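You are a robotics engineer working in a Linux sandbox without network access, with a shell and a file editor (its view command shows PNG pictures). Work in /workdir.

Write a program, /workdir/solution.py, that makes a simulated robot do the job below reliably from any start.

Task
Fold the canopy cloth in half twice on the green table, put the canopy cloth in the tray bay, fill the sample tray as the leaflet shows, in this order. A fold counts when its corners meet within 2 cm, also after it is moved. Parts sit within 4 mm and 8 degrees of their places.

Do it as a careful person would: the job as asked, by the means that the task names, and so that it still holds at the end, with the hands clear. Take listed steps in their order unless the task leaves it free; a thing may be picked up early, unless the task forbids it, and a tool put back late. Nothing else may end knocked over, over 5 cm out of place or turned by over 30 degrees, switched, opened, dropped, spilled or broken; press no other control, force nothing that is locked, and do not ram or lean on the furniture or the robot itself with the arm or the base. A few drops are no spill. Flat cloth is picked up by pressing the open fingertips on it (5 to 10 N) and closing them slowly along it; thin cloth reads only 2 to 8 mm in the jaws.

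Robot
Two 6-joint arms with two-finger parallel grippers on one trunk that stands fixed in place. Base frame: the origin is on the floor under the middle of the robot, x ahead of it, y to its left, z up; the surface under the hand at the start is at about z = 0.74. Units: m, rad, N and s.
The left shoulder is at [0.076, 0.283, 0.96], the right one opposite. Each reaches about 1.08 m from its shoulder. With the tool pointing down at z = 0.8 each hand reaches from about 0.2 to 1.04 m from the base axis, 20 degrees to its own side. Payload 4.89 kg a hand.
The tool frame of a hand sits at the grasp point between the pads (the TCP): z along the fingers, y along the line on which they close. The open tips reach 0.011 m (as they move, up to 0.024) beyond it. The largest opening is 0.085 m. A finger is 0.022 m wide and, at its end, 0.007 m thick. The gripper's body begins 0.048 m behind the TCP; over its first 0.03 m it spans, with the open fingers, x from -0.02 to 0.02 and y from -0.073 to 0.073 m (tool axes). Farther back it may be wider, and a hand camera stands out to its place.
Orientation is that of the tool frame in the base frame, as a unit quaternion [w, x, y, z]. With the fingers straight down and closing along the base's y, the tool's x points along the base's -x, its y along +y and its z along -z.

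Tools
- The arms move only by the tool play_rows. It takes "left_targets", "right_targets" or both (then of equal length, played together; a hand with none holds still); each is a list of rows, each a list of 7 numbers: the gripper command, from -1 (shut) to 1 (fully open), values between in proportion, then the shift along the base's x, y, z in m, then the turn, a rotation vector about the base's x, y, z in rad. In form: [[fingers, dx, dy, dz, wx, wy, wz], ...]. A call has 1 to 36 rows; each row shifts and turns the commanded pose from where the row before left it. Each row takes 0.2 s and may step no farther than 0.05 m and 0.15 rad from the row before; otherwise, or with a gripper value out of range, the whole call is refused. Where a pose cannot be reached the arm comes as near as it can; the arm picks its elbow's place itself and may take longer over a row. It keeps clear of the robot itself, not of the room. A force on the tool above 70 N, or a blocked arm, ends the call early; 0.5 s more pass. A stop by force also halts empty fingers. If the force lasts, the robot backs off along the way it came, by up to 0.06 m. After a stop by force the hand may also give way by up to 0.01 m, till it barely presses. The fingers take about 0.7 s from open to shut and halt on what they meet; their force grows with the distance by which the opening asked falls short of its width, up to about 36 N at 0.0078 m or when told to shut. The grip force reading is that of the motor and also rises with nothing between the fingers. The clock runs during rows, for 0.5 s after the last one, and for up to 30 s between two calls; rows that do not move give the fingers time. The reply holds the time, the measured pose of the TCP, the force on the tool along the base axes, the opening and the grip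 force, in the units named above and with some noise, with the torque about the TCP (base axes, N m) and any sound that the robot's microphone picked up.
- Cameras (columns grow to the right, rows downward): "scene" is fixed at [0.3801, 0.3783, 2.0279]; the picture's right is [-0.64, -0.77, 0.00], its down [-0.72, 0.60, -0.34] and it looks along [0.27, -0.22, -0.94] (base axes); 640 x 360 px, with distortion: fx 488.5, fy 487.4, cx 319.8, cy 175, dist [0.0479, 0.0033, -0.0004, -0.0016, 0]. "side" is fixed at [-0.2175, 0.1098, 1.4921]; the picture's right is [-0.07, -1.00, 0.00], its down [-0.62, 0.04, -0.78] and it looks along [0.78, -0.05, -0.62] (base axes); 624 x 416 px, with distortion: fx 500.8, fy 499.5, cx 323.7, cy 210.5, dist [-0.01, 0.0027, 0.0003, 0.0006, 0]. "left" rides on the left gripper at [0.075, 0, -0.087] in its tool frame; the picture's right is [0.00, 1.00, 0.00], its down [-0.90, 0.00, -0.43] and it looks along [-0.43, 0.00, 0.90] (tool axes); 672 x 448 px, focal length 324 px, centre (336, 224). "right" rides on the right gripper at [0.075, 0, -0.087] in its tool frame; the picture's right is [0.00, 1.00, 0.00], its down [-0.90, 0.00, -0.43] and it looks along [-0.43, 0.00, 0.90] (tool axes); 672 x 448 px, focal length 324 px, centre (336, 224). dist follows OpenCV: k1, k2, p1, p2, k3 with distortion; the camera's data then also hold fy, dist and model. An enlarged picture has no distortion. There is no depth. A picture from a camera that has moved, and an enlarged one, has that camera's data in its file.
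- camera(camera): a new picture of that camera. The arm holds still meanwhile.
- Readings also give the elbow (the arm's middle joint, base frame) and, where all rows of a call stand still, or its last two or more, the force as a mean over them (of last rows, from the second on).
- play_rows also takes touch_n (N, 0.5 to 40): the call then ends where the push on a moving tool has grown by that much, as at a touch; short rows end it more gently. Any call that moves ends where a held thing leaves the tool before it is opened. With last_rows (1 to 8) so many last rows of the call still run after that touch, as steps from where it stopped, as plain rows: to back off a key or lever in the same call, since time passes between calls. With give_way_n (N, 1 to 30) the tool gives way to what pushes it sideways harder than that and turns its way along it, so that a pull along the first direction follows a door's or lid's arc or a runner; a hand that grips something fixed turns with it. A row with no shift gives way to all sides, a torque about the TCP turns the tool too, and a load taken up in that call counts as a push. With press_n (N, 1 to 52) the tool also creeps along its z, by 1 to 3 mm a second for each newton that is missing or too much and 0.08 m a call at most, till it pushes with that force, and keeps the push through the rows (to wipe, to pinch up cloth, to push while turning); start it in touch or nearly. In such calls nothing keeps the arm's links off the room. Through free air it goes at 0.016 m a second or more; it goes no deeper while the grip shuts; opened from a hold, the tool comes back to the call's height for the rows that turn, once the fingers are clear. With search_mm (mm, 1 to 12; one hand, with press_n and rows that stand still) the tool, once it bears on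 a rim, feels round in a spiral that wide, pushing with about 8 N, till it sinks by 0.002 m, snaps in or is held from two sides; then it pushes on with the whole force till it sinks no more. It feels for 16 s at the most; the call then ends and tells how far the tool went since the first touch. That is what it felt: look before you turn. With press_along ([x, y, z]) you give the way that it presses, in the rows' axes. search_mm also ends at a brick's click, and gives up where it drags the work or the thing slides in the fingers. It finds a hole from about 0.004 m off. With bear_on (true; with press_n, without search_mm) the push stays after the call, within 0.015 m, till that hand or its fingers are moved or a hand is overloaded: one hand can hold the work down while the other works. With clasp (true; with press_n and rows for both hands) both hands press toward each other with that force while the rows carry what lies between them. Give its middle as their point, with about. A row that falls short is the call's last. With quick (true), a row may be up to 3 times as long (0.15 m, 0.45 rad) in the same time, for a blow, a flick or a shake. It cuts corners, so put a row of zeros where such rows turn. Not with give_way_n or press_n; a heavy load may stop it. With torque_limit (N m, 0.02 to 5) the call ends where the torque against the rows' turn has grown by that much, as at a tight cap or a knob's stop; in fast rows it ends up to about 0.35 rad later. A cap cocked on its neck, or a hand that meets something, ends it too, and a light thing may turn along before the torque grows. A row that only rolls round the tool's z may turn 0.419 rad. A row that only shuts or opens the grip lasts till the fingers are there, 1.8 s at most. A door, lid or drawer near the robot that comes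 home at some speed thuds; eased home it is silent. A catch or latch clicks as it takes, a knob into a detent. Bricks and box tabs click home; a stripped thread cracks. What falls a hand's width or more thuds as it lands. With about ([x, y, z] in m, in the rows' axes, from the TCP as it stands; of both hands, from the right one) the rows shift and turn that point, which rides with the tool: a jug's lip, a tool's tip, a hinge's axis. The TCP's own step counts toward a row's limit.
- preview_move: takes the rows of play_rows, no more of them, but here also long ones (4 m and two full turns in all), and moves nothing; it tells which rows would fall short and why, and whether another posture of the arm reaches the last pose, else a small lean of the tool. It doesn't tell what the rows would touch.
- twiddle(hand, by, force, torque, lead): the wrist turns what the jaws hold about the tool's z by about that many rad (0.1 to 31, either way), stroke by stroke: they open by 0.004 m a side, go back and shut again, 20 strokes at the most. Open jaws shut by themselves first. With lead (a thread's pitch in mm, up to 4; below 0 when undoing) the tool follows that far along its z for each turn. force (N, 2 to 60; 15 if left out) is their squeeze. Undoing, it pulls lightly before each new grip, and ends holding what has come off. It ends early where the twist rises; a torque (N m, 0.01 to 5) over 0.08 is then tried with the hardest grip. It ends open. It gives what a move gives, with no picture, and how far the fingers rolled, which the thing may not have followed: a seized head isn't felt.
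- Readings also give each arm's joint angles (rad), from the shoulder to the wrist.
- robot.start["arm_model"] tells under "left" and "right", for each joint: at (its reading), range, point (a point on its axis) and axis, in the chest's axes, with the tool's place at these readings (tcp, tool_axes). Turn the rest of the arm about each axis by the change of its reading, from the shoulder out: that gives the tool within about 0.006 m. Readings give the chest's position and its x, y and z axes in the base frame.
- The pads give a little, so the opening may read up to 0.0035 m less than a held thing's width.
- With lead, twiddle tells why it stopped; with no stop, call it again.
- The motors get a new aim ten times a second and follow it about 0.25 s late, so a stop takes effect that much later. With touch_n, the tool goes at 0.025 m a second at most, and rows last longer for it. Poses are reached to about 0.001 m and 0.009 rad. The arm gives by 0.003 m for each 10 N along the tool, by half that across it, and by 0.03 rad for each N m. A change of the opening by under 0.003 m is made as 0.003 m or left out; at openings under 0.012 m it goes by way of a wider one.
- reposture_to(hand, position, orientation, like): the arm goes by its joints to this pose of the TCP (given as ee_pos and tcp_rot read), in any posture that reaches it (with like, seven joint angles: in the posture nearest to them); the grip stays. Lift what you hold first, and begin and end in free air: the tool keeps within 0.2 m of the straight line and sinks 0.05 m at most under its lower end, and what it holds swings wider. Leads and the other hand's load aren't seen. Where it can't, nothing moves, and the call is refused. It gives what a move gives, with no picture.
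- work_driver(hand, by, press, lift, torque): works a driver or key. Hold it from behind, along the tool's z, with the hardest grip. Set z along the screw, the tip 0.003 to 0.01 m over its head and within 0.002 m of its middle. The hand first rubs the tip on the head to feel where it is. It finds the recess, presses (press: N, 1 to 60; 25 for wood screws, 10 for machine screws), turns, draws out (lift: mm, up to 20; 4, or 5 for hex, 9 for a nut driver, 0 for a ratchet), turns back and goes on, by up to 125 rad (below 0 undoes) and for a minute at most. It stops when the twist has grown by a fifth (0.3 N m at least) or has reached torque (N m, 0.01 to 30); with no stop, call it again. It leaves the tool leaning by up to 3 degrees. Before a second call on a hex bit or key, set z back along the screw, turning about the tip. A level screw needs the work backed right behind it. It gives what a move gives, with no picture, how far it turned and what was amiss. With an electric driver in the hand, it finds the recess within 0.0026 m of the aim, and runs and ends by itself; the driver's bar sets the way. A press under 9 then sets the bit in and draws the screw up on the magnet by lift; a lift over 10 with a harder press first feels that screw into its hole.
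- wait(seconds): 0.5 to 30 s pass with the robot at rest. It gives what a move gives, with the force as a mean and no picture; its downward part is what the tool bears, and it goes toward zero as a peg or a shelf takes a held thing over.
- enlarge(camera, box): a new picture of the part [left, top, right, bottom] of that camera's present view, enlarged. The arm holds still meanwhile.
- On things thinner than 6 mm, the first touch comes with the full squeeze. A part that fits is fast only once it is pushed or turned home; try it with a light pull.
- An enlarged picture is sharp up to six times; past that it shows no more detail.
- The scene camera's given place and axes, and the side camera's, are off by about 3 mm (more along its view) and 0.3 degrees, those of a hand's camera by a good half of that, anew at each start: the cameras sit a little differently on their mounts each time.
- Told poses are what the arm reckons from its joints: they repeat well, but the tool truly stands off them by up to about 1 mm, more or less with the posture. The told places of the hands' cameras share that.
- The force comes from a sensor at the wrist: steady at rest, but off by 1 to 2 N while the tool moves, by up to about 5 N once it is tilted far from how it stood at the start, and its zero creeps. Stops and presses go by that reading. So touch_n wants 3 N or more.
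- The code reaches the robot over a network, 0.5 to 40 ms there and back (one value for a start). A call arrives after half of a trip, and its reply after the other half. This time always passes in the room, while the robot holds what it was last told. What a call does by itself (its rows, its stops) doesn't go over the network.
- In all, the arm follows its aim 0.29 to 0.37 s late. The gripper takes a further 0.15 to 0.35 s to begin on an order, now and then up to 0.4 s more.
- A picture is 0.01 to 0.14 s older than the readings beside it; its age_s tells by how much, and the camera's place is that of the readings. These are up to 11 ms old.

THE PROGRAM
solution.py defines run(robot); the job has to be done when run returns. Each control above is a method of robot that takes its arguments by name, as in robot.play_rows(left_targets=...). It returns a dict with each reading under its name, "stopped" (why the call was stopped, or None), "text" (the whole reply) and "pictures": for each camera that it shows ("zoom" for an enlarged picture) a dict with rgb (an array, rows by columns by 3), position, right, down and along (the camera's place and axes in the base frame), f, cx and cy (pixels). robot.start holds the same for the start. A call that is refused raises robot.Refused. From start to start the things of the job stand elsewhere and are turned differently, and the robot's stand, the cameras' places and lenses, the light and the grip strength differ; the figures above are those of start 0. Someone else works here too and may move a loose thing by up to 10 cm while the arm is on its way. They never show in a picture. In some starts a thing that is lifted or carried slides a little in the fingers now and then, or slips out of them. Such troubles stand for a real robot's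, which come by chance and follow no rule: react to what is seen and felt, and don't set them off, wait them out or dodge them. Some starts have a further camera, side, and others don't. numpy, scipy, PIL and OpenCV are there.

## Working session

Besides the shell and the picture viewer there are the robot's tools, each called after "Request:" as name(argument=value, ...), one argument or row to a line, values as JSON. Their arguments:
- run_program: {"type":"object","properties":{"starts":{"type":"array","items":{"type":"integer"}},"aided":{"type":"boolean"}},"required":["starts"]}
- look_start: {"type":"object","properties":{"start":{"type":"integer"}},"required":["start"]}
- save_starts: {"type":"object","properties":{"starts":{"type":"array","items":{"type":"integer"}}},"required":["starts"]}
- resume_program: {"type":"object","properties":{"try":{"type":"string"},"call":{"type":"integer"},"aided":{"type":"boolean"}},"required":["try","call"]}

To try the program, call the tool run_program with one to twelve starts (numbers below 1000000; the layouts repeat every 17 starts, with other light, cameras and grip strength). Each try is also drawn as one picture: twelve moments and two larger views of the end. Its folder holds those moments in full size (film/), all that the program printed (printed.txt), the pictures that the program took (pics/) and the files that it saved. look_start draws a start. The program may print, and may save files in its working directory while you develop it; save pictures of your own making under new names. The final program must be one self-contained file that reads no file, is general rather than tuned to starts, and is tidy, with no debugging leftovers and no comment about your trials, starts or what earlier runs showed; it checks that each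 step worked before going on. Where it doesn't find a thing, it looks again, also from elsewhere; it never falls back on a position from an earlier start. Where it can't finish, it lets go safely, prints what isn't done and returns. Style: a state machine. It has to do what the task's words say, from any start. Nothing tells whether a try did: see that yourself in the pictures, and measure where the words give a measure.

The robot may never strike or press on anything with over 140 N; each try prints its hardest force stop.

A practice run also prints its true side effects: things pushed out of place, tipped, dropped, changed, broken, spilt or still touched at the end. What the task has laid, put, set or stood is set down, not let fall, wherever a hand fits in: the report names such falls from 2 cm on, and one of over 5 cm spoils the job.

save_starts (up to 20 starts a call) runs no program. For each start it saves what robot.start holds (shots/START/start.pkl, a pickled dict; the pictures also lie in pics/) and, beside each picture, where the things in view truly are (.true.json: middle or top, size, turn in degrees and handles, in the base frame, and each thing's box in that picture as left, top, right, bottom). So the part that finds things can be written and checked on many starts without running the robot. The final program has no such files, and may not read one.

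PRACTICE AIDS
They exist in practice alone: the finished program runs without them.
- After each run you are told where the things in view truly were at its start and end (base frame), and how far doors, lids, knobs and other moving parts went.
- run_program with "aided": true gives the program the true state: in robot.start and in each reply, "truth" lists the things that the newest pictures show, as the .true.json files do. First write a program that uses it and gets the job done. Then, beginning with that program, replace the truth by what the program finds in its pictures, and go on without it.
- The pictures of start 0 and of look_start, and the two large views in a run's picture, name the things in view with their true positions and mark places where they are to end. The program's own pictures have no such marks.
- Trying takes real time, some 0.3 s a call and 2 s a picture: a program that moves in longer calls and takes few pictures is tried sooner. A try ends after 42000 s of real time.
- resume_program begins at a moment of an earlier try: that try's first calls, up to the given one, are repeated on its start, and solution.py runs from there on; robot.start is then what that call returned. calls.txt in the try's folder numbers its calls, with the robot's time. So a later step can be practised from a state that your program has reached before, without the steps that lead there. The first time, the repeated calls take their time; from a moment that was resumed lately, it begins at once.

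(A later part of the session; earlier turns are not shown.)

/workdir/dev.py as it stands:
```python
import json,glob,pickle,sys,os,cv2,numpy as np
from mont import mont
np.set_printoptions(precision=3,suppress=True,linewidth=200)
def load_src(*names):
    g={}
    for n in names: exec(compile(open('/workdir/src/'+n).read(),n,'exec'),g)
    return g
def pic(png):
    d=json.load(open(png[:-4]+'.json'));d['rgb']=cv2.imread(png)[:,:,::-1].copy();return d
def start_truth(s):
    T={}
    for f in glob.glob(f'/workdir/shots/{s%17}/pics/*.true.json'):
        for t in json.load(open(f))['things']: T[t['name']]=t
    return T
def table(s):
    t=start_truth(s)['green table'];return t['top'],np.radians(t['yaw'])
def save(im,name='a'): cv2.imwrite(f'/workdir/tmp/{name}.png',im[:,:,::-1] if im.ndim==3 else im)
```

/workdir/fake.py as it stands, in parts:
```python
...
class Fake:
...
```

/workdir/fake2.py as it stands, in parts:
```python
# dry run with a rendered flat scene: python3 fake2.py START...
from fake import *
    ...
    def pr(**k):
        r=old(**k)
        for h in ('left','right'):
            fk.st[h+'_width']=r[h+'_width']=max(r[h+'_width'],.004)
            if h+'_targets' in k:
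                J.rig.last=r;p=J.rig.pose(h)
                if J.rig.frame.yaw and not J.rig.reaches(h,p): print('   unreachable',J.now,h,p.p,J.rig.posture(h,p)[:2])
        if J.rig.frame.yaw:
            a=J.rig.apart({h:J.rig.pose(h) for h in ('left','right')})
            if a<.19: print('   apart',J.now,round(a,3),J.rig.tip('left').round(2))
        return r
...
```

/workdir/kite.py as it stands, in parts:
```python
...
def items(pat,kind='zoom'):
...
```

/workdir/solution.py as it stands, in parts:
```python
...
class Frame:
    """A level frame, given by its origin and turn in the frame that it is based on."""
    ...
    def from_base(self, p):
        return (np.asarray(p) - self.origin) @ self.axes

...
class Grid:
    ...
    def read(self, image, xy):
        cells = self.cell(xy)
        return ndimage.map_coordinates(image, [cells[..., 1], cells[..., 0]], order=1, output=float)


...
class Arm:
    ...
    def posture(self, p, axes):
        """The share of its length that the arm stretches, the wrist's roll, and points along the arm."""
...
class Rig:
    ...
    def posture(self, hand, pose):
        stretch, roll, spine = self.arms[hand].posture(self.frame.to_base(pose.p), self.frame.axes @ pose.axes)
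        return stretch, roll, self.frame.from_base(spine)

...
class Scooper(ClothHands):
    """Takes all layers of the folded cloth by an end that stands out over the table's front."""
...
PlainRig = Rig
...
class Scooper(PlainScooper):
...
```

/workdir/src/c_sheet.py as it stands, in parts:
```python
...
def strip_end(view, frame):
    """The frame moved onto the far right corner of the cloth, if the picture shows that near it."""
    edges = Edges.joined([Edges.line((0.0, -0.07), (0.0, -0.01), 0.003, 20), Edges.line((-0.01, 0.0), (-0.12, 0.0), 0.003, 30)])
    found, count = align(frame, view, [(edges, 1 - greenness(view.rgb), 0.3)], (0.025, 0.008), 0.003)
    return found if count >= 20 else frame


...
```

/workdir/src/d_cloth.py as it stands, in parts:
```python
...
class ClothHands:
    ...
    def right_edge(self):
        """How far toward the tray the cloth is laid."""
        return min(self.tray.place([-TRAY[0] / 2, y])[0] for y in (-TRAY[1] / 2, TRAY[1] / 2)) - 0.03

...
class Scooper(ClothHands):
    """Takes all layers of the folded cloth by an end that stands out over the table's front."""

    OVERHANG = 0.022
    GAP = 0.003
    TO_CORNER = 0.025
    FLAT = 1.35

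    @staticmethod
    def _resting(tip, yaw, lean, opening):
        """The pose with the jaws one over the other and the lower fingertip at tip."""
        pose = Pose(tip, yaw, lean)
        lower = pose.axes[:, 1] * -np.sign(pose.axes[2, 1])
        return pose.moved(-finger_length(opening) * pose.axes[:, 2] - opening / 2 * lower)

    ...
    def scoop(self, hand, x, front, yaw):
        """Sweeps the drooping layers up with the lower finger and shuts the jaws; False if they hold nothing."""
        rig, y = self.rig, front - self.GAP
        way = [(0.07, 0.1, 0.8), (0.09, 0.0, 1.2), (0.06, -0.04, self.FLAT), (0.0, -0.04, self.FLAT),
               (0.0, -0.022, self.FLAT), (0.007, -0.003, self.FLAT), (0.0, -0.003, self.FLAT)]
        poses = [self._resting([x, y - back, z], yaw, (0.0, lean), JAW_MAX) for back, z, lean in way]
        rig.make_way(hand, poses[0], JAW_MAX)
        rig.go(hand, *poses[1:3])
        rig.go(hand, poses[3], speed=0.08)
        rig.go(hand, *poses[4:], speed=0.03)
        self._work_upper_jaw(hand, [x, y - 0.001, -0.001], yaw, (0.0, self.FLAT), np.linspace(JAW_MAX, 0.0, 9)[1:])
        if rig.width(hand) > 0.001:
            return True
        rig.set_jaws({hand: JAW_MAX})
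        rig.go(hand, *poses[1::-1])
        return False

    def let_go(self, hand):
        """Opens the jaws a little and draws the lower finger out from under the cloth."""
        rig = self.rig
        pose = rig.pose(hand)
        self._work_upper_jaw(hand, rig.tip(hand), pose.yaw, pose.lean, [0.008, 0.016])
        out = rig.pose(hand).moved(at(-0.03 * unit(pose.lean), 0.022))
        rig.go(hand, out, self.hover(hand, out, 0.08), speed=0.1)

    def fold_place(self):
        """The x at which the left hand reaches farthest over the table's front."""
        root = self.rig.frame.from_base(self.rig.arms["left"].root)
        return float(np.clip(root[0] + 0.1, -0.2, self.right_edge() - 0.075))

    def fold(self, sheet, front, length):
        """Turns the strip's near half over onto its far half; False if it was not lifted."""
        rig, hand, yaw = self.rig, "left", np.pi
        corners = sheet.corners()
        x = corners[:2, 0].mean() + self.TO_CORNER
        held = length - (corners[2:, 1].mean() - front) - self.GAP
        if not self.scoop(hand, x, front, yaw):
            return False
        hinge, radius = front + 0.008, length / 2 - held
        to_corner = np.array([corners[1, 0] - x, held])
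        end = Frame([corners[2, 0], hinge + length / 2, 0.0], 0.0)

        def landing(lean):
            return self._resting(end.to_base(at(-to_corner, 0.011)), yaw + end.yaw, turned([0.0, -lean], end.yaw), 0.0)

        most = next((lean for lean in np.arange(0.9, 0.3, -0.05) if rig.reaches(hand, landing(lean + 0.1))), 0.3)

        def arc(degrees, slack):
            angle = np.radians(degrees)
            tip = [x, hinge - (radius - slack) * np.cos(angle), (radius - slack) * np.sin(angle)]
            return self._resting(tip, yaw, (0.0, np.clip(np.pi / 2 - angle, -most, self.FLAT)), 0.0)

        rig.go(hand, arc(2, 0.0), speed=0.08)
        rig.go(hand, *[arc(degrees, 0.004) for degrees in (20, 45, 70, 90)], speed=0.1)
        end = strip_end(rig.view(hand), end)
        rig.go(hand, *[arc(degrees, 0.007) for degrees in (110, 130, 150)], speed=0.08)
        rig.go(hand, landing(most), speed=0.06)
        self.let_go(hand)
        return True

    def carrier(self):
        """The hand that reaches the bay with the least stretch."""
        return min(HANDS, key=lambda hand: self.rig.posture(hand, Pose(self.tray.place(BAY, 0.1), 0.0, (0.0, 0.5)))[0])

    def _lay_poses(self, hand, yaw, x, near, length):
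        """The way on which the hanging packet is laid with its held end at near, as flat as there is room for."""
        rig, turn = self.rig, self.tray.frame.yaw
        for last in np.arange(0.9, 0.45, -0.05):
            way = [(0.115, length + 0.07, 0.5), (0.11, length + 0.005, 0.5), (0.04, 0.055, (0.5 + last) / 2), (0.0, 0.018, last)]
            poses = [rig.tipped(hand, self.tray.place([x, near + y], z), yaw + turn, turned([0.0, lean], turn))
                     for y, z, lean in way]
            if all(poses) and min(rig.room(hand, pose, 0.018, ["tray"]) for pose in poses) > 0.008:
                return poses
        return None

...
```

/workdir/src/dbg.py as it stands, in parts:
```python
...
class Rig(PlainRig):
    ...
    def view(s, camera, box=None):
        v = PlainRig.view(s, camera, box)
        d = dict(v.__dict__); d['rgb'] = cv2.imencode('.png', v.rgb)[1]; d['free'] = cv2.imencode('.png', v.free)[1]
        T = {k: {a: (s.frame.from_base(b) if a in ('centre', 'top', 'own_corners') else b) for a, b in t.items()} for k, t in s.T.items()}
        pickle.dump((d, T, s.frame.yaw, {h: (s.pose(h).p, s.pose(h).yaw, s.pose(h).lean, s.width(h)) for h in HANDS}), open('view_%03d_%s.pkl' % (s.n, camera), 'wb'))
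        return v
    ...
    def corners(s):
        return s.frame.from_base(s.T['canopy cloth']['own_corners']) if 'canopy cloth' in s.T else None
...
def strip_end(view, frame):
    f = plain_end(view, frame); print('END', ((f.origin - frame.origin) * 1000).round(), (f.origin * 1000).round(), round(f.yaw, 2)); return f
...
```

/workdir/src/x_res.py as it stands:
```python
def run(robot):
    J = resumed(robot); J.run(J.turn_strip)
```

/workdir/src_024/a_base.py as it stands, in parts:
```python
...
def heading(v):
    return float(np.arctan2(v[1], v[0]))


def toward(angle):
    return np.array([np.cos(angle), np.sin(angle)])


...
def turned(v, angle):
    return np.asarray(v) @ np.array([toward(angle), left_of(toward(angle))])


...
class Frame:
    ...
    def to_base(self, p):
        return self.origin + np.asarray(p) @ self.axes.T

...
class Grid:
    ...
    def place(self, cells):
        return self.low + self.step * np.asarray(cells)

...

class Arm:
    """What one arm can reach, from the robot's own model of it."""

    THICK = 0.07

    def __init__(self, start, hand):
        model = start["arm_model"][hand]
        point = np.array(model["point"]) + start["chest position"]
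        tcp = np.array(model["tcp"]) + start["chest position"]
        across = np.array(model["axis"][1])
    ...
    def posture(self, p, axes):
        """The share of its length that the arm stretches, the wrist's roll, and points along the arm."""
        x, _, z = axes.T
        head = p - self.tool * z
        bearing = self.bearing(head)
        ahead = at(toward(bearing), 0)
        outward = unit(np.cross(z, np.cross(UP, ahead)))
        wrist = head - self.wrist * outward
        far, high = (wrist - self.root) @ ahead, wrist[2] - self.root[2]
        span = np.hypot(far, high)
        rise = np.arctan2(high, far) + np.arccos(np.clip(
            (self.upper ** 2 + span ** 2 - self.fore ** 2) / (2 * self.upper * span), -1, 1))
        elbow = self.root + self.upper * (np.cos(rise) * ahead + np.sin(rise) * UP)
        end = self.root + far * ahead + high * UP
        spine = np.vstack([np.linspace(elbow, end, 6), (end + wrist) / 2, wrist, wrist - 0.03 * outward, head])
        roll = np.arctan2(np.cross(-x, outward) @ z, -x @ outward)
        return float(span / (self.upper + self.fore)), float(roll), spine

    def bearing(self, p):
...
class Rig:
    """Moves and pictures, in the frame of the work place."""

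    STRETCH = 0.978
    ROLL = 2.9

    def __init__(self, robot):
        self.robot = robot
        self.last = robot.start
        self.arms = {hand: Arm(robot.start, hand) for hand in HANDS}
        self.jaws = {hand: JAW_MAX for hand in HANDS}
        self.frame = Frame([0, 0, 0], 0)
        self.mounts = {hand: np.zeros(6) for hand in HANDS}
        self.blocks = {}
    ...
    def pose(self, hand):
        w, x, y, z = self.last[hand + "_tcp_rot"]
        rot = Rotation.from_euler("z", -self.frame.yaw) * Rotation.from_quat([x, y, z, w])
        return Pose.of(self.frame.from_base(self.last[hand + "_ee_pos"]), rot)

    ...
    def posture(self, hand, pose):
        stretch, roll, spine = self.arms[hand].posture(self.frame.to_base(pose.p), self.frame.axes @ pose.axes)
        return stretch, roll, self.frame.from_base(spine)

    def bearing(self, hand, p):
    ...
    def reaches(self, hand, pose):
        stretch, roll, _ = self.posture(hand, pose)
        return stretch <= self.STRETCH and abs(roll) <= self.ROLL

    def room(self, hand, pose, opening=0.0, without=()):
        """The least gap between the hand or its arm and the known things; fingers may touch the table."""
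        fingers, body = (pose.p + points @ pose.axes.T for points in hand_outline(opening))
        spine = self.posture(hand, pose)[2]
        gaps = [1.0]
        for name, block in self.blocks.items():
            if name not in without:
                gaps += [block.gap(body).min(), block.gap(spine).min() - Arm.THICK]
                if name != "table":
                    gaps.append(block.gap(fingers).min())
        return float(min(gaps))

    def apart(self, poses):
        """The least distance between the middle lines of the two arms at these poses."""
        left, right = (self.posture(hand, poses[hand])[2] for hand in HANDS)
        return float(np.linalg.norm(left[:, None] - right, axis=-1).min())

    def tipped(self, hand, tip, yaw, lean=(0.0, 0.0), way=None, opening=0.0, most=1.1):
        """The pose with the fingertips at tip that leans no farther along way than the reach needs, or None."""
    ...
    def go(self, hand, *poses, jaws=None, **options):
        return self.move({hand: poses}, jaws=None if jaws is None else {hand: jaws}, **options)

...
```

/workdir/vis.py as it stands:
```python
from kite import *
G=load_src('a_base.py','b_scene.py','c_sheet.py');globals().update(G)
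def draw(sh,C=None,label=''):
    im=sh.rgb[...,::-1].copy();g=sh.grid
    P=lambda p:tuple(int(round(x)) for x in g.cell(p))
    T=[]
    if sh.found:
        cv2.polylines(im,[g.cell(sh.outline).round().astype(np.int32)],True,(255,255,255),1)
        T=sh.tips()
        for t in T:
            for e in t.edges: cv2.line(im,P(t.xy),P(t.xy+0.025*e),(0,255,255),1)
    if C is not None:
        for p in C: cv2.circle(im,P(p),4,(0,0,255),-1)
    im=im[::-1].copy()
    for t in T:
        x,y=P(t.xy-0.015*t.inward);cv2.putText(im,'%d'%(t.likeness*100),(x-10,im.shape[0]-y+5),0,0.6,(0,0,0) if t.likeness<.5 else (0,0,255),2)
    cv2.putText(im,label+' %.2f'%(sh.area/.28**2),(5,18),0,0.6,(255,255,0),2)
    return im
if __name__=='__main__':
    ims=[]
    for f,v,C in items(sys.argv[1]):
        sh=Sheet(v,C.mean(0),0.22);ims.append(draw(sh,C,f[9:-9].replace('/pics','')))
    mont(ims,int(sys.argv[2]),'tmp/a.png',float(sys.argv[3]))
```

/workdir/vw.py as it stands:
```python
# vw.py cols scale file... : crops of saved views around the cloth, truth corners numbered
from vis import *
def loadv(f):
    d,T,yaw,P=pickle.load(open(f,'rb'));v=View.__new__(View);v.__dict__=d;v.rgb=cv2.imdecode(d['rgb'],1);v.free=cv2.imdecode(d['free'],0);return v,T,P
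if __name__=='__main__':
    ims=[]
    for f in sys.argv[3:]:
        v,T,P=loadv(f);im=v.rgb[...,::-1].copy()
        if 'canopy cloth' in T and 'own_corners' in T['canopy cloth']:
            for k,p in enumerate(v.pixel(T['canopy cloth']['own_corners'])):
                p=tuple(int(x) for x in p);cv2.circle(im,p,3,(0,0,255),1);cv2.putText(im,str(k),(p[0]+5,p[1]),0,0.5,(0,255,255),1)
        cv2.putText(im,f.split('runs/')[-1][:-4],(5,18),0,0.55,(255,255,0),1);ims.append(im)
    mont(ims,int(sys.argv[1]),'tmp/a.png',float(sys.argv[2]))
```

View /workdir/tmp/a.png

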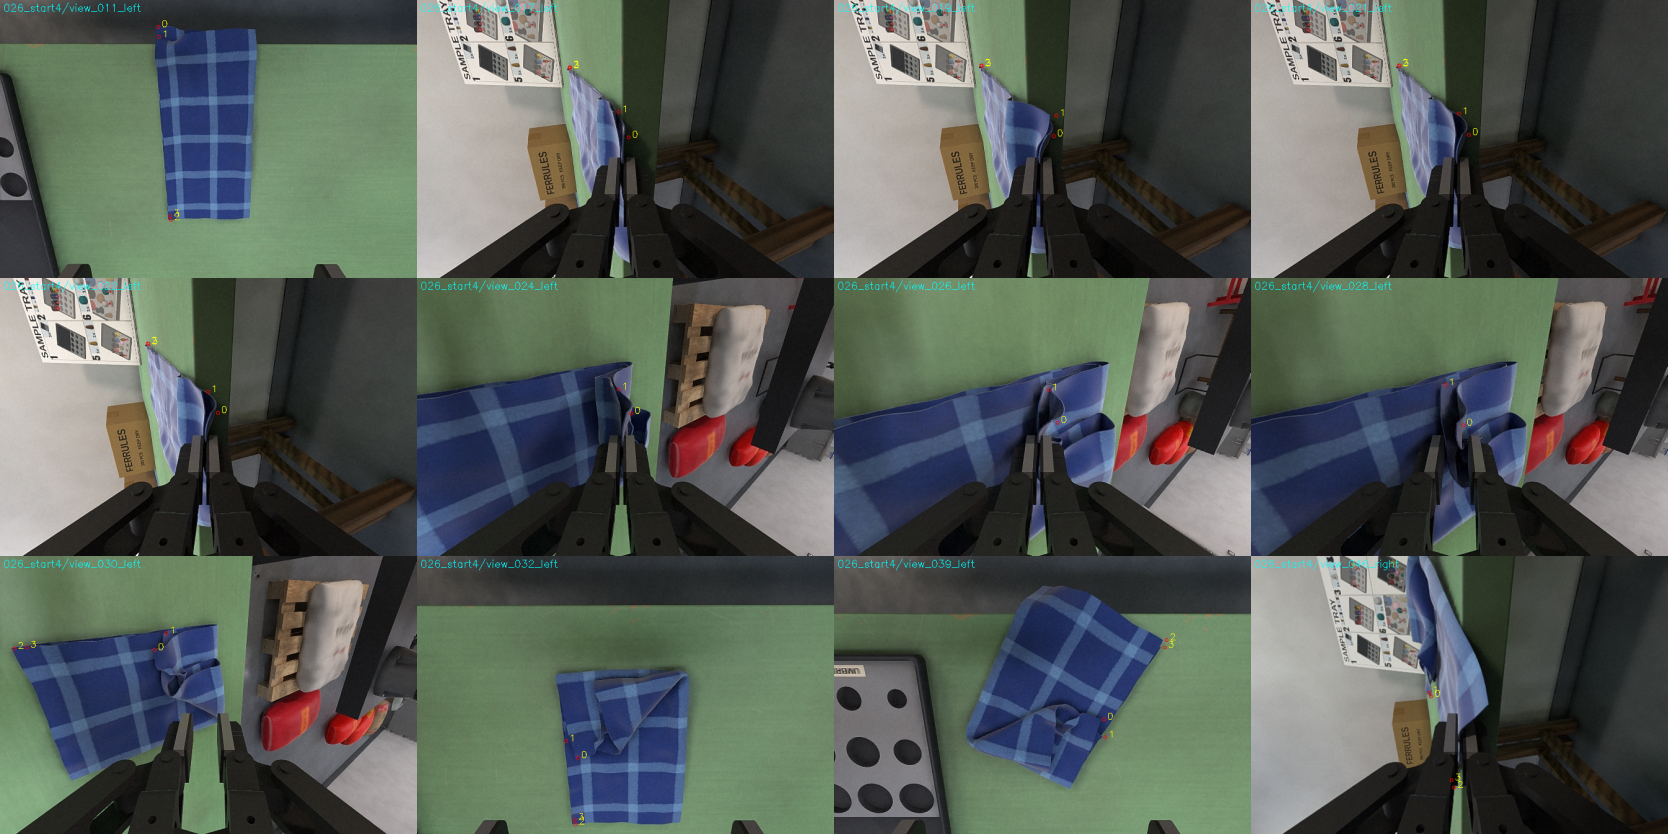

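```bash
cd /workdir; cat > t12.py <<'E'
from fake import *
g={};exec(compile(open('/workdir/solution.py').read(),'solution.py','exec'),g);globals().update({k:v for k,v in g.items() if k[0]!='_'})
os.chdir('/workdir/tmp')
m=Fake(4,None).start['arm_model']['left'];print(np.array(m['range']),m['at'])
for n in (4,2,6,7,5):
    rig=PlainRig(Fake(n,None));rig.frame=Frame(*table(n));A=rig.arms['left'];print(n,rig.frame.from_base(A.root),A.upper,A.fore,A.offset,A.wrist,A.tool)
    R_=Scooper._resting
    if n==4:
        for tip in ([-128,-410,53],[-128,-394,44],[-128,-353,-4],[-127,-358,0]): print('lim',rig.posture('left',R_(np.array(tip)/1000,np.pi,(0,1.3),0))[0])
    for x in (-.2,-.15,-.1,-.05,0,.04):
        print(x,[round(rig.posture('left',R_([x,y,z],np.pi,(0,l),o))[0],3) for y,z,l,o in ((-.433,0,1.2,.085),(-.403,-.04,1.35,.085),(-.343,-.04,1.35,.085),(-.454,.004,1.35,0),(-.454,.004,1.0,0),(-.41,.08,.8,0),(-.21,.011,-.5,0),(-.21,.011,-.7,0),(-.21,.011,-.9,0))])
E
python3 t12.py; grep -h 'left_joint\|left joint' -r runs/026_start4/calls.txt | head -3; head -c 600 runs/026_start4/calls.txt
```

```text
[[-2.967  2.967]
 [-1.658  1.955]
 [ 0.     0.   ]
 [ 0.035  2.862]
 [-1.152  4.765]
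 [-2.967  2.967]
 [-3.054  3.054]] [0.15987, 0.11833, 0.0, 1.61792, 1.73695, 1.57045, 0.15935]
4 [-0.26 -0.88  0.22] 0.42499693933900456 0.3919868142353599 -0.13398105999999996 0.10009243999999999 0.2420829528629294
lim 0.3274030487787354
lim 0.3490734500966982
lim 0.4262948440636501
lim 0.41892773133098615
-0.2 [0.29, 0.389, 0.442, 0.331, 0.229, 0.224, 0.862, 0.928, 0.989]
-0.15 [0.309, 0.405, 0.456, 0.348, 0.251, 0.245, 0.868, 0.934, 0.995]
-0.1 [0.335, 0.427, 0.476, 0.373, 0.279, 0.275, 0.879, 0.944, 1.005]
-0.05 [0.368, 0.455, 0.502, 0.403, 0.313, 0.31, 0.892, 0.957, 1.017]
0 [0.405, 0.488, 0.533, 0.439, 0.351, 0.35, 0.91, 0.973, 1.033]
0.04 [0.437, 0.517, 0.56, 0.471, 0.384, 0.384, 0.926, 0.989, 1.048]
2 [-0.31 -0.88  0.22] 0.4249733087222591 0.3919222309246927 -0.13401289000000005 0.09988538000000004 0.24205773362901759
-0.2 [0.309, 0.405, 0.456, 0.348, 0.251, 0.246, 0.869, 0.934, 0.995]
-0.15 [0.335, 0.427, 0.476, 0.373, 0.279, 0.275, 0.879, 0.944, 1.005]
-0.1 [0.368, 0.455, 0.502, 0.403, 0.313, 0.31, 0.893, 0.957, 1.017]
-0.05 [0.405, 0.488, 0.533, 0.439, 0.351, 0.35, 0.91, 0.974, 1.033]
0 [0.445, 0.525, 0.568, 0.479, 0.393, 0.394, 0.93, 0.993, 1.052]
0.04 [0.48, 0.557, 0.598, 0.513, 0.429, 0.431, 0.949, 1.011, 1.069]
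6 [-0.36 -0.88  0.22] 0.42497410196017704 0.39197600795425347 -0.13402297000000002 0.10001501999999997 0.24202294368731697
-0.2 [0.336, 0.427, 0.476, 0.373, 0.28, 0.275, 0.879, 0.944, 1.005]
-0.15 [0.368, 0.455, 0.502, 0.404, 0.313, 0.31, 0.892, 0.957, 1.017]
-0.1 [0.405, 0.488, 0.533, 0.439, 0.351, 0.35, 0.91, 0.973, 1.033]
-0.05 [0.446, 0.525, 0.568, 0.479, 0.393, 0.394, 0.93, 0.993, 1.052]
0 [0.489, 0.566, 0.606, 0.522, 0.438, 0.44, 0.954, 1.015, 1.073]
0.04 [0.526, 0.6, 0.639, 0.558, 0.476, 0.479, 0.974, 1.035, 1.092]
7 [ 0.421 -0.794  0.22 ] 0.42499295392244185 0.3919637548727306 -0.13403708999999997 0.10027779000000002 0.24203066503509177
-0.2 [0.648, 0.679, 0.726, 0.651, 0.638, 0.658, 1.031, 1.08, 1.129]
-0.15 [0.588, 0.622, 0.675, 0.591, 0.577, 0.599, 0.992, 1.043, 1.093]
-0.1 [0.529, 0.566, 0.626, 0.532, 0.516, 0.54, 0.955, 1.008, 1.06]
-0.05 [0.469, 0.512, 0.578, 0.472, 0.455, 0.481, 0.921, 0.975, 1.029]
0 [0.41, 0.46, 0.534, 0.413, 0.395, 0.423, 0.889, 0.945, 1.0]
0.04 [0.364, 0.42, 0.501, 0.367, 0.346, 0.377, 0.865, 0.923, 0.979]
5 [ 0.47  -0.745  0.22 ] 0.4250311987650206 0.3919785104305205 -0.13400244 0.09997164000000003 0.24209150316027625
-0.2 [0.696, 0.715, 0.742, 0.715, 0.691, 0.702, 1.027, 1.073, 1.119]
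-0.15 [0.635, 0.656, 0.685, 0.655, 0.629, 0.642, 0.984, 1.032, 1.08]
-0.1 [0.573, 0.596, 0.63, 0.596, 0.567, 0.581, 0.944, 0.993, 1.043]
-0.05 [0.512, 0.537, 0.575, 0.537, 0.505, 0.52, 0.905, 0.957, 1.008]
0 [0.451, 0.478, 0.522, 0.478, 0.443, 0.46, 0.869, 0.922, 0.975]
0.04 [0.401, 0.431, 0.482, 0.431, 0.393, 0.411, 0.842, 0.897, 0.951]
1 1.2 s play_rows
2 3.4 s play_rows
3 3.4 s camera
4 3.4 s camera
5 8.0 s play_rows
6 8.0 s camera
7 10.1 s play_rows
8 10.1 s camera
9 12.9 s play_rows
10 12.9 s camera
11 15.7 s play_rows
12 15.7 s camera
13 20.3 s play_rows
14 23.3 s play_rows
15 23.3 s camera
16 25.3 s play_rows
17 25.3 s camera
18 28.1 s play_rows
19 28.2 s camera
20 31.0 s play_rows
21 31.0 s camera
22 35.1 s play_rows
23 35.1 s enlarge
24 38.5 s play_rows
25 40.6 s play_rows
26 43.8 s play_rows
27 45.4 s play_rows
28 48.2 s play_rows
29 48.2 s enlarge
30 52.6 s play_rows
31 54.2 s play_rows
32 55.6 s play_rows
33 57.0 s
```

```bash
cd /workdir; python3 - <<'E'
s=open('src/a_base.py').read()
s=s.replace('''        """The share of its length that the arm stretches, the wrist's roll, and points along the arm."""''','''        """The share of its length that the arm stretches, the wrist's pitch and roll, and points along the arm."""''')
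s=s.replace('''        return float(span / (self.upper + self.fore)), float(roll), spine
''','''        pitch = heading([(end - elbow)[2], (end - elbow) @ ahead]) % (2 * np.pi) + heading([outward @ ahead, outward[2]])
        return Posture(float(span / (self.upper + self.fore)), pitch, float(roll), spine)
''')
s=s.replace('''class Arm:
''','''Posture = collections.namedtuple("Posture", "stretch pitch roll spine")


class Arm:
''')
s=s.replace('''        stretch, roll, spine = self.arms[hand].posture(self.frame.to_base(pose.p), self.frame.axes @ pose.axes)
        return stretch, roll, self.frame.from_base(spine)
''','''        posture = self.arms[hand].posture(self.frame.to_base(pose.p), self.frame.axes @ pose.axes)
        return posture._replace(spine=self.frame.from_base(posture.spine))
''')
s=s.replace('''        stretch, roll, _ = self.posture(hand, pose)
        return stretch <= self.STRETCH and abs(roll) <= self.ROLL
''','''        posture = self.posture(hand, pose)
        return posture.stretch <= self.STRETCH and posture.pitch <= self.PITCH and abs(posture.roll) <= self.ROLL
''')
s=s.replace("self.posture(hand, pose)[2]","self.posture(hand, pose).spine").replace("self.posture(hand, poses[hand])[2]","self.posture(hand, poses[hand]).spine")
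s=s.replace("    ROLL = 2.9\n","    PITCH = 4.68\n    ROLL = 2.9\n")
open('src/a_base.py','w').write(s)
s=open('src/d_cloth.py').read()
s=s.replace("(0.0, 0.5)))[0])","(0.0, 0.5))).stretch)")
open('src/d_cloth.py','w').write(s)
s=open('fake2.py').read()
s=s.replace("J.rig.posture(h,p)[:2]","np.array(J.rig.posture(h,p)[:3])")
open('fake2.py','w').write(s)
E
./build.sh a_base.py b_scene.py c_sheet.py d_cloth.py g_job.py dbg.py
cat > t12.py <<'E'
from fake import *
g={};exec(compile(open('/workdir/solution.py').read(),'solution.py','exec'),g);globals().update({k:v for k,v in g.items() if k[0]!='_'})
os.chdir('/workdir/tmp')
for n in (4,6,7,5):
    rig=PlainRig(Fake(n,None));rig.frame=Frame(*table(n));A=rig.arms['left'];print(n,rig.frame.from_base(A.root))
    R_=Scooper._resting
    if n==4:
        print(rig.posture('left',rig.pose('left')).pitch)
        for tip,o,l in (([-128,-408,12],.085,1.13),([-128,-386,3],.085,1.3),([-127,-375,0],.085,1.333),([-128,-353,-4],0,1.333),([-127,-358,0],0,1.333)): print('lim',rig.posture('left',R_(np.array(tip)/1000,np.pi,(0,l),o)).pitch)
    for x in (-.15,-.1,-.05,0,.04):
        print(x,[round(rig.posture('left',R_([x,y,z],np.pi,(0,l),o)).pitch,2) for y,z,l,o in ((-.433,0,1.2,.085),(-.403,-.04,1.35,.085),(-.38,-.04,1.35,.085),(-.38,-.04,1.2,.085),(-.343,-.04,1.35,.085),(-.343,-.04,1.2,.085),(-.454,.004,1.35,0),(-.454,.004,1.0,0),(-.454,.004,.8,0),(-.41,.08,.8,0),(-.41,.08,.6,0))])
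    if n in(4,6):
      for x in (-.05,0,.04):
        print('R',x,[round(rig.posture('right',R_([x,y,z],np.pi,(0,l),o)).pitch,2) for y,z,l,o in ((-.433,0,1.2,.085),(-.403,-.04,1.35,.085),(-.454,.004,1.35,0))],[round(rig.posture('right',R_([x,-.21,.011],np.pi,(0,-l),0)).stretch,3) for l in (.5,.7,.9)])
E
python3 t12.py
```

```text
4 [-0.26 -0.88  0.22]
1.7365387334762428
lim 4.674064061180163
lim 4.874720782944996
lim 4.88437289237465
lim 4.923663919317136
lim 4.935170033689437
-0.15 [4.95, 5.07, 4.99, 4.8, 4.87, 4.67, 5.36, 4.91, 4.48, 3.99, 3.5]
-0.1 [4.84, 4.98, 4.91, 4.72, 4.8, 4.61, 5.2, 4.75, 4.35, 3.92, 3.47]
-0.05 [4.7, 4.87, 4.81, 4.62, 4.72, 4.53, 5.04, 4.58, 4.2, 3.84, 3.41]
0 [4.56, 4.74, 4.7, 4.5, 4.62, 4.43, 4.87, 4.4, 4.05, 3.74, 3.35]
0.04 [4.44, 4.64, 4.6, 4.41, 4.54, 4.34, 4.74, 4.26, 3.93, 3.66, 3.29]
R -0.05 [3.52, 3.77, 3.77] [1.125, 1.179, 1.231]
R 0 [3.66, 3.91, 3.92] [1.088, 1.144, 1.197]
R 0.04 [3.77, 4.02, 4.03] [1.061, 1.117, 1.171]
6 [-0.36 -0.88  0.22]
-0.15 [4.7, 4.87, 4.81, 4.62, 4.72, 4.53, 5.04, 4.58, 4.2, 3.84, 3.42]
-0.1 [4.56, 4.74, 4.7, 4.5, 4.62, 4.43, 4.87, 4.4, 4.05, 3.74, 3.35]
-0.05 [4.41, 4.62, 4.58, 4.38, 4.51, 4.32, 4.71, 4.23, 3.9, 3.63, 3.27]
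0 [4.27, 4.49, 4.46, 4.26, 4.4, 4.21, 4.56, 4.06, 3.75, 3.53, 3.19]
0.04 [4.16, 4.38, 4.36, 4.16, 4.31, 4.11, 4.44, 3.94, 3.64, 3.44, 3.12]
R -0.05 [3.8, 4.04, 4.06] [1.054, 1.111, 1.165]
R 0 [3.93, 4.17, 4.2] [1.021, 1.08, 1.135]
R 0.04 [4.04, 4.28, 4.32] [0.997, 1.057, 1.113]
7 [ 0.421 -0.794  0.22 ]
-0.15 [2.79, 3.02, 3.18, 3.07, 3.38, 3.19, 2.42, 2.68, 2.68, 2.59, 2.51]
-0.1 [2.89, 3.15, 3.33, 3.2, 3.54, 3.33, 2.49, 2.78, 2.77, 2.67, 2.58]
-0.05 [3.0, 3.29, 3.48, 3.35, 3.69, 3.48, 2.55, 2.87, 2.87, 2.76, 2.66]
0 [3.12, 3.44, 3.64, 3.5, 3.86, 3.63, 2.62, 2.97, 2.97, 2.84, 2.73]
0.04 [3.23, 3.58, 3.79, 3.63, 4.0, 3.76, 2.67, 3.06, 3.05, 2.91, 2.79]
5 [ 0.47  -0.745  0.22 ]
-0.15 [2.46, 2.52, 2.7, 2.75, 2.97, 2.9, 2.02, 2.45, 2.5, 2.43, 2.39]
-0.1 [2.54, 2.61, 2.81, 2.87, 3.1, 3.02, 2.08, 2.53, 2.59, 2.51, 2.46]
-0.05 [2.62, 2.7, 2.91, 2.98, 3.24, 3.15, 2.13, 2.61, 2.67, 2.58, 2.53]
0 [2.7, 2.78, 3.03, 3.1, 3.38, 3.29, 2.17, 2.69, 2.76, 2.65, 2.6]
0.04 [2.76, 2.85, 3.12, 3.21, 3.51, 3.41, 2.21, 2.75, 2.82, 2.71, 2.65]
```

```bash
cd /workdir
python3 - <<'E'
s=open('src/d_cloth.py').read()
s=s.replace("np.clip(root[0] + 0.1, -0.2, self.right_edge() - 0.075)","np.clip(root[0] + 0.24, -0.2, self.right_edge() - 0.075)")
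s=s.replace("FLAT = 1.35","FLAT = 1.3").replace("TO_CORNER = 0.025","TO_CORNER = 0.02")
s=s.replace("way = [(0.07, 0.1, 0.8), (0.09, 0.0, 1.2), (0.06, -0.04, self.FLAT), (0.0, -0.04, self.FLAT),","way = [(0.06, 0.1, 0.8), (0.065, 0.0, 1.15), (0.04, -0.04, self.FLAT), (0.0, -0.04, self.FLAT),")
a=s.index("        hinge, radius = front + 0.008");b=s.index("        self.let_go(hand)\n        return True\n\n    def carrier")
s=s[:a]+'''        to_corner, radius = np.array([corners[1, 0] - x - 0.003, held]), length / 2 - held
        end = Frame([corners[2, 0], front + 0.008 + length / 2, 0.0], 0.0)

        def over(aside, back, z, lean):
            tip = end.to_base([-to_corner[0] - aside, -back, z])
            return self._resting(tip, yaw + end.yaw, turned([0.0, lean], end.yaw), 0.0)

        def arc(degrees, slack, aside=0.0):
            angle = np.radians(degrees)
            back, z = (radius - slack) * toward(angle) + [length / 2, 0.0]
            return over(aside, back, z, np.clip(np.pi / 2 - angle - 0.3 * (degrees < 60), -most, 1.0))

        most = next((lean for lean in np.arange(0.9, 0.3, -0.05) if rig.reaches(hand, over(0.0, held, 0.011, -lean - 0.04))), 0.3)
        rig.go(hand, arc(10, 0.0), speed=0.08)
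        rig.go(hand, *[arc(degrees, 0.004) for degrees in (25, 45, 70, 90)], speed=0.1)
        end = strip_end(rig.view(hand), end)
        rig.go(hand, arc(110, 0.007, 0.01), arc(130, 0.007, 0.02), arc(150, 0.007, 0.02), speed=0.08)
        rig.go(hand, over(0.0, held, 0.011, -most), speed=0.05)
'''+s[b:]
s=s.replace('''            way = [(0.115, length + 0.07, 0.5), (0.11, length + 0.005, 0.5), (0.04, 0.055, (0.5 + last) / 2), (0.0, 0.018, last)]
            poses = [rig.tipped(hand, self.tray.place([x, near + y], z), yaw + turn, turned([0.0, lean], turn))
                     for y, z, lean in way]''','''            way = [(0.0, 0.115, length + 0.07, 0.5), (0.0, 0.11, length + 0.005, 0.5),
                   (0.018, 0.04, 0.055, (0.5 + last) / 2), (0.0, 0.0, 0.018, last)]
            poses = [rig.tipped(hand, self.tray.place([x + aside, near + y], z), yaw + turn, turned([0.0, lean], turn))
                     for aside, y, z, lean in way]''')
open('src/d_cloth.py','w').write(s)
s=open('src/c_sheet.py').read()
s=s.replace("count >= 20 else frame","count >= 32 else frame")
open('src/c_sheet.py','w').write(s)
E
./build.sh a_base.py b_scene.py c_sheet.py d_cloth.py g_job.py dbg.py; for n in 7 4 5 6; do python3 fake2.py $n | grep -v apart; done;  ./build.sh a_base.py b_scene.py c_sheet.py d_cloth.py g_job.py dbg.py x_res.py
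```

```text
start 7
   unreachable spread right [ 0.043 -0.061  0.038] [0.979 2.074 0.261]
   unreachable spread right [ 0.043 -0.061  0.03 ] [0.978 2.086 0.261]
END [0. 0. 0.] [  82. -186.    0.] 0.0
0.66 P2 0.66 s 0.99/2 fold_once turn_strip 0.50 fold_again 0.50 turn_packet 0.25 stow 0.25 inspect_bay 0.25 finish
212 s 121 calls {'leaflet 0': [-0.11, 0.11], 'tray': [0.12, -0.3]}
start 4
END [0. 0. 0.] [  47. -189.    0.] 0.0
0.66 P2 0.66 s 0.99/3 fold_once turn_strip 0.50 fold_again 0.50 turn_packet 0.24 stow 0.25 inspect_bay 0.25 finish
218 s 122 calls {'leaflet 0': [-0.11, 0.11], 'tray': [0.12, -0.3]}
start 5
END [0. 0. 0.] [  82. -196.    0.] 0.0
0.66 P2 0.66 s 0.99/2 fold_once turn_strip 0.49 fold_again 0.50 turn_packet 0.25 stow 0.25 inspect_bay 0.25 finish
213 s 121 calls {'leaflet 0': [-0.11, 0.1], 'tray': [0.12, -0.31]}
start 6
END [0. 0. 0.] [ -53. -197.    0.] 0.0
0.66 P2 0.66 s 0.99/2 fold_once turn_strip 0.49 fold_again 0.50 turn_packet 0.25 stow 0.25 inspect_bay 0.25 finish
222 s 123 calls {'leaflet 0': [-0.11, 0.1], 'tray': [0.12, -0.31]}
```

Request:
resume_program(
  try="022_start4",
  call=125,
  aided=true,
)

```text
start 4: the program ran to its end; ended at 376 s after 56 calls; force stops 0; side effects: none; picture: runs/027_start4/film.png
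truly, at the start (base frame, m): canopy cloth middle [0.858, 0.254, 0.755], its own corners [[0.74, 0.301, 0.741], [0.836, 0.264, 0.741], [0.899, 0.257, 0.741], [0.844, 0.281, 0.77]], 27% lying open; green table top [0.94, 0.16, 0.74], turned -90.0 degrees; tray bay top [0.914, -0.065, 0.745], turned -90.0 degrees; red sample handle middle [0.857, -0.322, 0.779], turned -37.0 degrees; black sample handle middle [1.063, -0.156, 0.779], turned 148.0 degrees; blue sample handle middle [0.742, -0.381, 0.779], turned 125.0 degrees; yellow sample handle middle [0.929, -0.381, 0.779], turned -118.0 degrees; black sample runner middle [0.982, -0.218, 0.762], turned 32.0 degrees; white sample runner middle [0.78, -0.314, 0.762], turned -169.0 degrees; brown sample knob middle [0.716, -0.231, 0.759], turned -177.0 degrees; pink sample knob middle [0.665, -0.332, 0.759], turned 16.0 degrees; brown sample ferrule middle [1.042, -0.289, 0.767], turned -124.0 degrees; gold sample ferrule middle [0.769, -0.25, 0.767], turned 169.0 degrees; silver sample finial middle [0.663, -0.227, 0.755], turned 139.0 degrees; teal sample finial middle [0.928, -0.304, 0.755], turned -151.0 degrees
truly, at the end (base frame, m): canopy cloth middle [0.916, -0.058, 0.75], its own corners [[0.863, 0.022, 0.75], [0.878, 0.014, 0.749], [0.86, 0.02, 0.749], [0.862, 0.017, 0.747]], 25% lying open; green table top [0.94, 0.16, 0.74], turned -90.0 degrees; tray bay top [0.914, -0.065, 0.745], turned -90.0 degrees; red sample handle middle [0.857, -0.322, 0.779], turned -37.0 degrees; black sample handle middle [1.063, -0.156, 0.779], turned 148.0 degrees; blue sample handle middle [0.742, -0.381, 0.779], turned 125.0 degrees; yellow sample handle middle [0.929, -0.381, 0.779], turned -118.0 degrees; black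 sample runner middle [0.982, -0.218, 0.762], turned 32.0 degrees; white sample runner middle [0.78, -0.314, 0.762], turned -169.0 degrees; brown sample knob middle [0.716, -0.231, 0.759], turned -177.0 degrees; pink sample knob middle [0.665, -0.332, 0.759], turned 16.0 degrees; brown sample ferrule middle [1.042, -0.289, 0.767], turned -124.0 degrees; gold sample ferrule middle [0.769, -0.25, 0.767], turned 169.0 degrees; silver sample finial middle [0.663, -0.227, 0.755], turned 139.0 degrees; teal sample finial middle [0.928, -0.304, 0.755], turned -151.0 degrees
END [ 8. 12.  0.] [  54. -179.    0.] -0.04
turn_strip 0.50 [6,13,290] fold_again 0.50 [6,12,291] turn_packet 0.25 [5,7,22] stow 0.25 [5,7,18] inspect_bay 0.26 [4,4,19] finish
```

```bash
cd /workdir; cut -c1-170 runs/027_start4/notes.txt | sed -n 10,60p | grep -v "^[0-9]* [0-9]* [lr] .*w8[45]"; python3 vw.py 4 0.62 $(ls runs/027_start4/view_0*.pkl | sed -n '4,5p;7,30p')
```

```text
11 288 SNAP turn_stri-fold_agai [[48, -360, 2], [49, -348, 0], [42, -69, 3], [43, -75, 3]] top14 pairs[6, 12, 291] area0.50 sides [138. 283. 139. 282.] flaws [88. 89. 85.
11 288 FRONT (-0.34056179448625945, np.float32(0.28230911))
16 301 l [   7. -343.    1.] F[1. 2. 8.] w2.3 []
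17 301     [[50, -357, 6], [49, -346, 6], [42, -69, 3], [43, -75, 3]] top13 pairs[6, 11, 288]
18 303 l [   1. -445.   17.] F[ 1.  1. -0.] w2.0 []
18 303   ! left hand out of reach, approached as far as the arm can: row 9 (row 9: the arm would meet the robot's body; short by 0.01 m and 0.035 rad)
19 303     [[44, -461, 17], [47, -443, 22], [51, -173, 3], [51, -179, 3]] top24 pairs[6, 19, 288]
20 306 l [   0. -333.  125.] F[ 0. -0. -0.] w2.0 []
21 306     [[43, -338, 140], [45, -324, 126], [51, -181, 3], [52, -188, 3]] top140 pairs[7, 20, 209]
23 309 l [ -12. -212.   60.] F[-1. -0. -2.] w2.0 []
24 309     [[32, -206, 73], [30, -205, 54], [51, -181, 3], [52, -187, 3]] top72 pairs[6, 19, 77]
25 311 l [   7. -191.   12.] F[-1. -0. -1.] w2.0 []
26 311     [[51, -183, 24], [49, -201, 5], [52, -181, 4], [52, -187, 2]] top32 pairs[6, 15, 26]
27 313 l [   7. -197.   17.] F[ 1.  0. -2.] w15.8 []
28 313     [[50, -177, 18], [50, -201, 6], [51, -181, 3], [52, -188, 2]] top33 pairs[7, 14, 27]
29 314 l [   7. -178.   31.] F[-0.  0. -2.] w15.8 []
29 314   ! left hand out of reach, approached as far as the arm can: row 3 (row 3: joint 3 at its end (1 is at the shoulder); short by 0.017 m and 0.0 rad)
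30 314     [[50, -176, 4], [49, -198, 4], [52, -181, 3], [52, -188, 2]] top32 pairs[5, 7, 22]
30 314 STATE turn_packet 
32 318 SNAP fold_agai-turn_pack [[50, -176, 4], [49, -198, 4], [52, -181, 3], [52, -188, 2]] top32 pairs[5, 7, 22] area0.25 sides [141. 144. 140. 132.] flaws [91. 84. 89.
33 322 l [ -15. -247.   29.] F[-1. -0.  0.] w74.9 []
34 324 l [ -15. -247.    3.] F[-0. -0.  2.] w75.2 ['touch_n']
35 332 l [  -1. -293.    2.] F[0. 1. 2.] w75.6 ['press_n', 'press_along']
36 334 l [  -2. -293.  101.] F[ 0. -0. -1.] w74.9 []
36 334 STATE stow 
38 336 SNAP turn_pack-stow [[-73, -353, 3], [-67, -336, 4], [-73, -348, 3], [-72, -341, 3]] top32 pairs[5, 7, 18] area0.25 sides [141. 128. 141. 146.] flaws [89. 97. 93. 
38 336 FRONT (-0.3405863710680877, np.float32(0.13823818))
44 354 r [  -8. -344.    2.] F[-3. -1.  6.] w4.0 []
45 354     [[-73, -354, 10], [-67, -336, 4], [-73, -348, 3], [-72, -341, 3]] top35 pairs[7, 7, 20]
46 360 r [205.  42. 185.] F[-2. -0. -0.] w3.6 []
47 360     [[139, 37, 196], [145, 37, 178], [146, 20, 183], [162, 5, 170]] top201 pairs[18, 19, 47]
48 365 r [205. -70.  19.] F[-2. -0.  1.] w3.6 []
49 365     [[140, -73, 35], [145, -65, 16], [141, -78, 16], [145, -78, 11]] top35 pairs[6, 14, 25]
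50 366 r [205. -65.  23.] F[-2. -1. -1.] w15.5 []
51 366     [[138, -75, 20], [146, -63, 9], [141, -79, 14], [145, -78, 11]] top38 pairs[5, 8, 18]
52 368 r [205. -94. 125.] F[-3. -1. -1.] w15.5 []
53 368     [[138, -77, 10], [146, -62, 9], [140, -80, 9], [143, -78, 7]] top36 pairs[4, 4, 19]
53 368 STATE inspect_bay 
```

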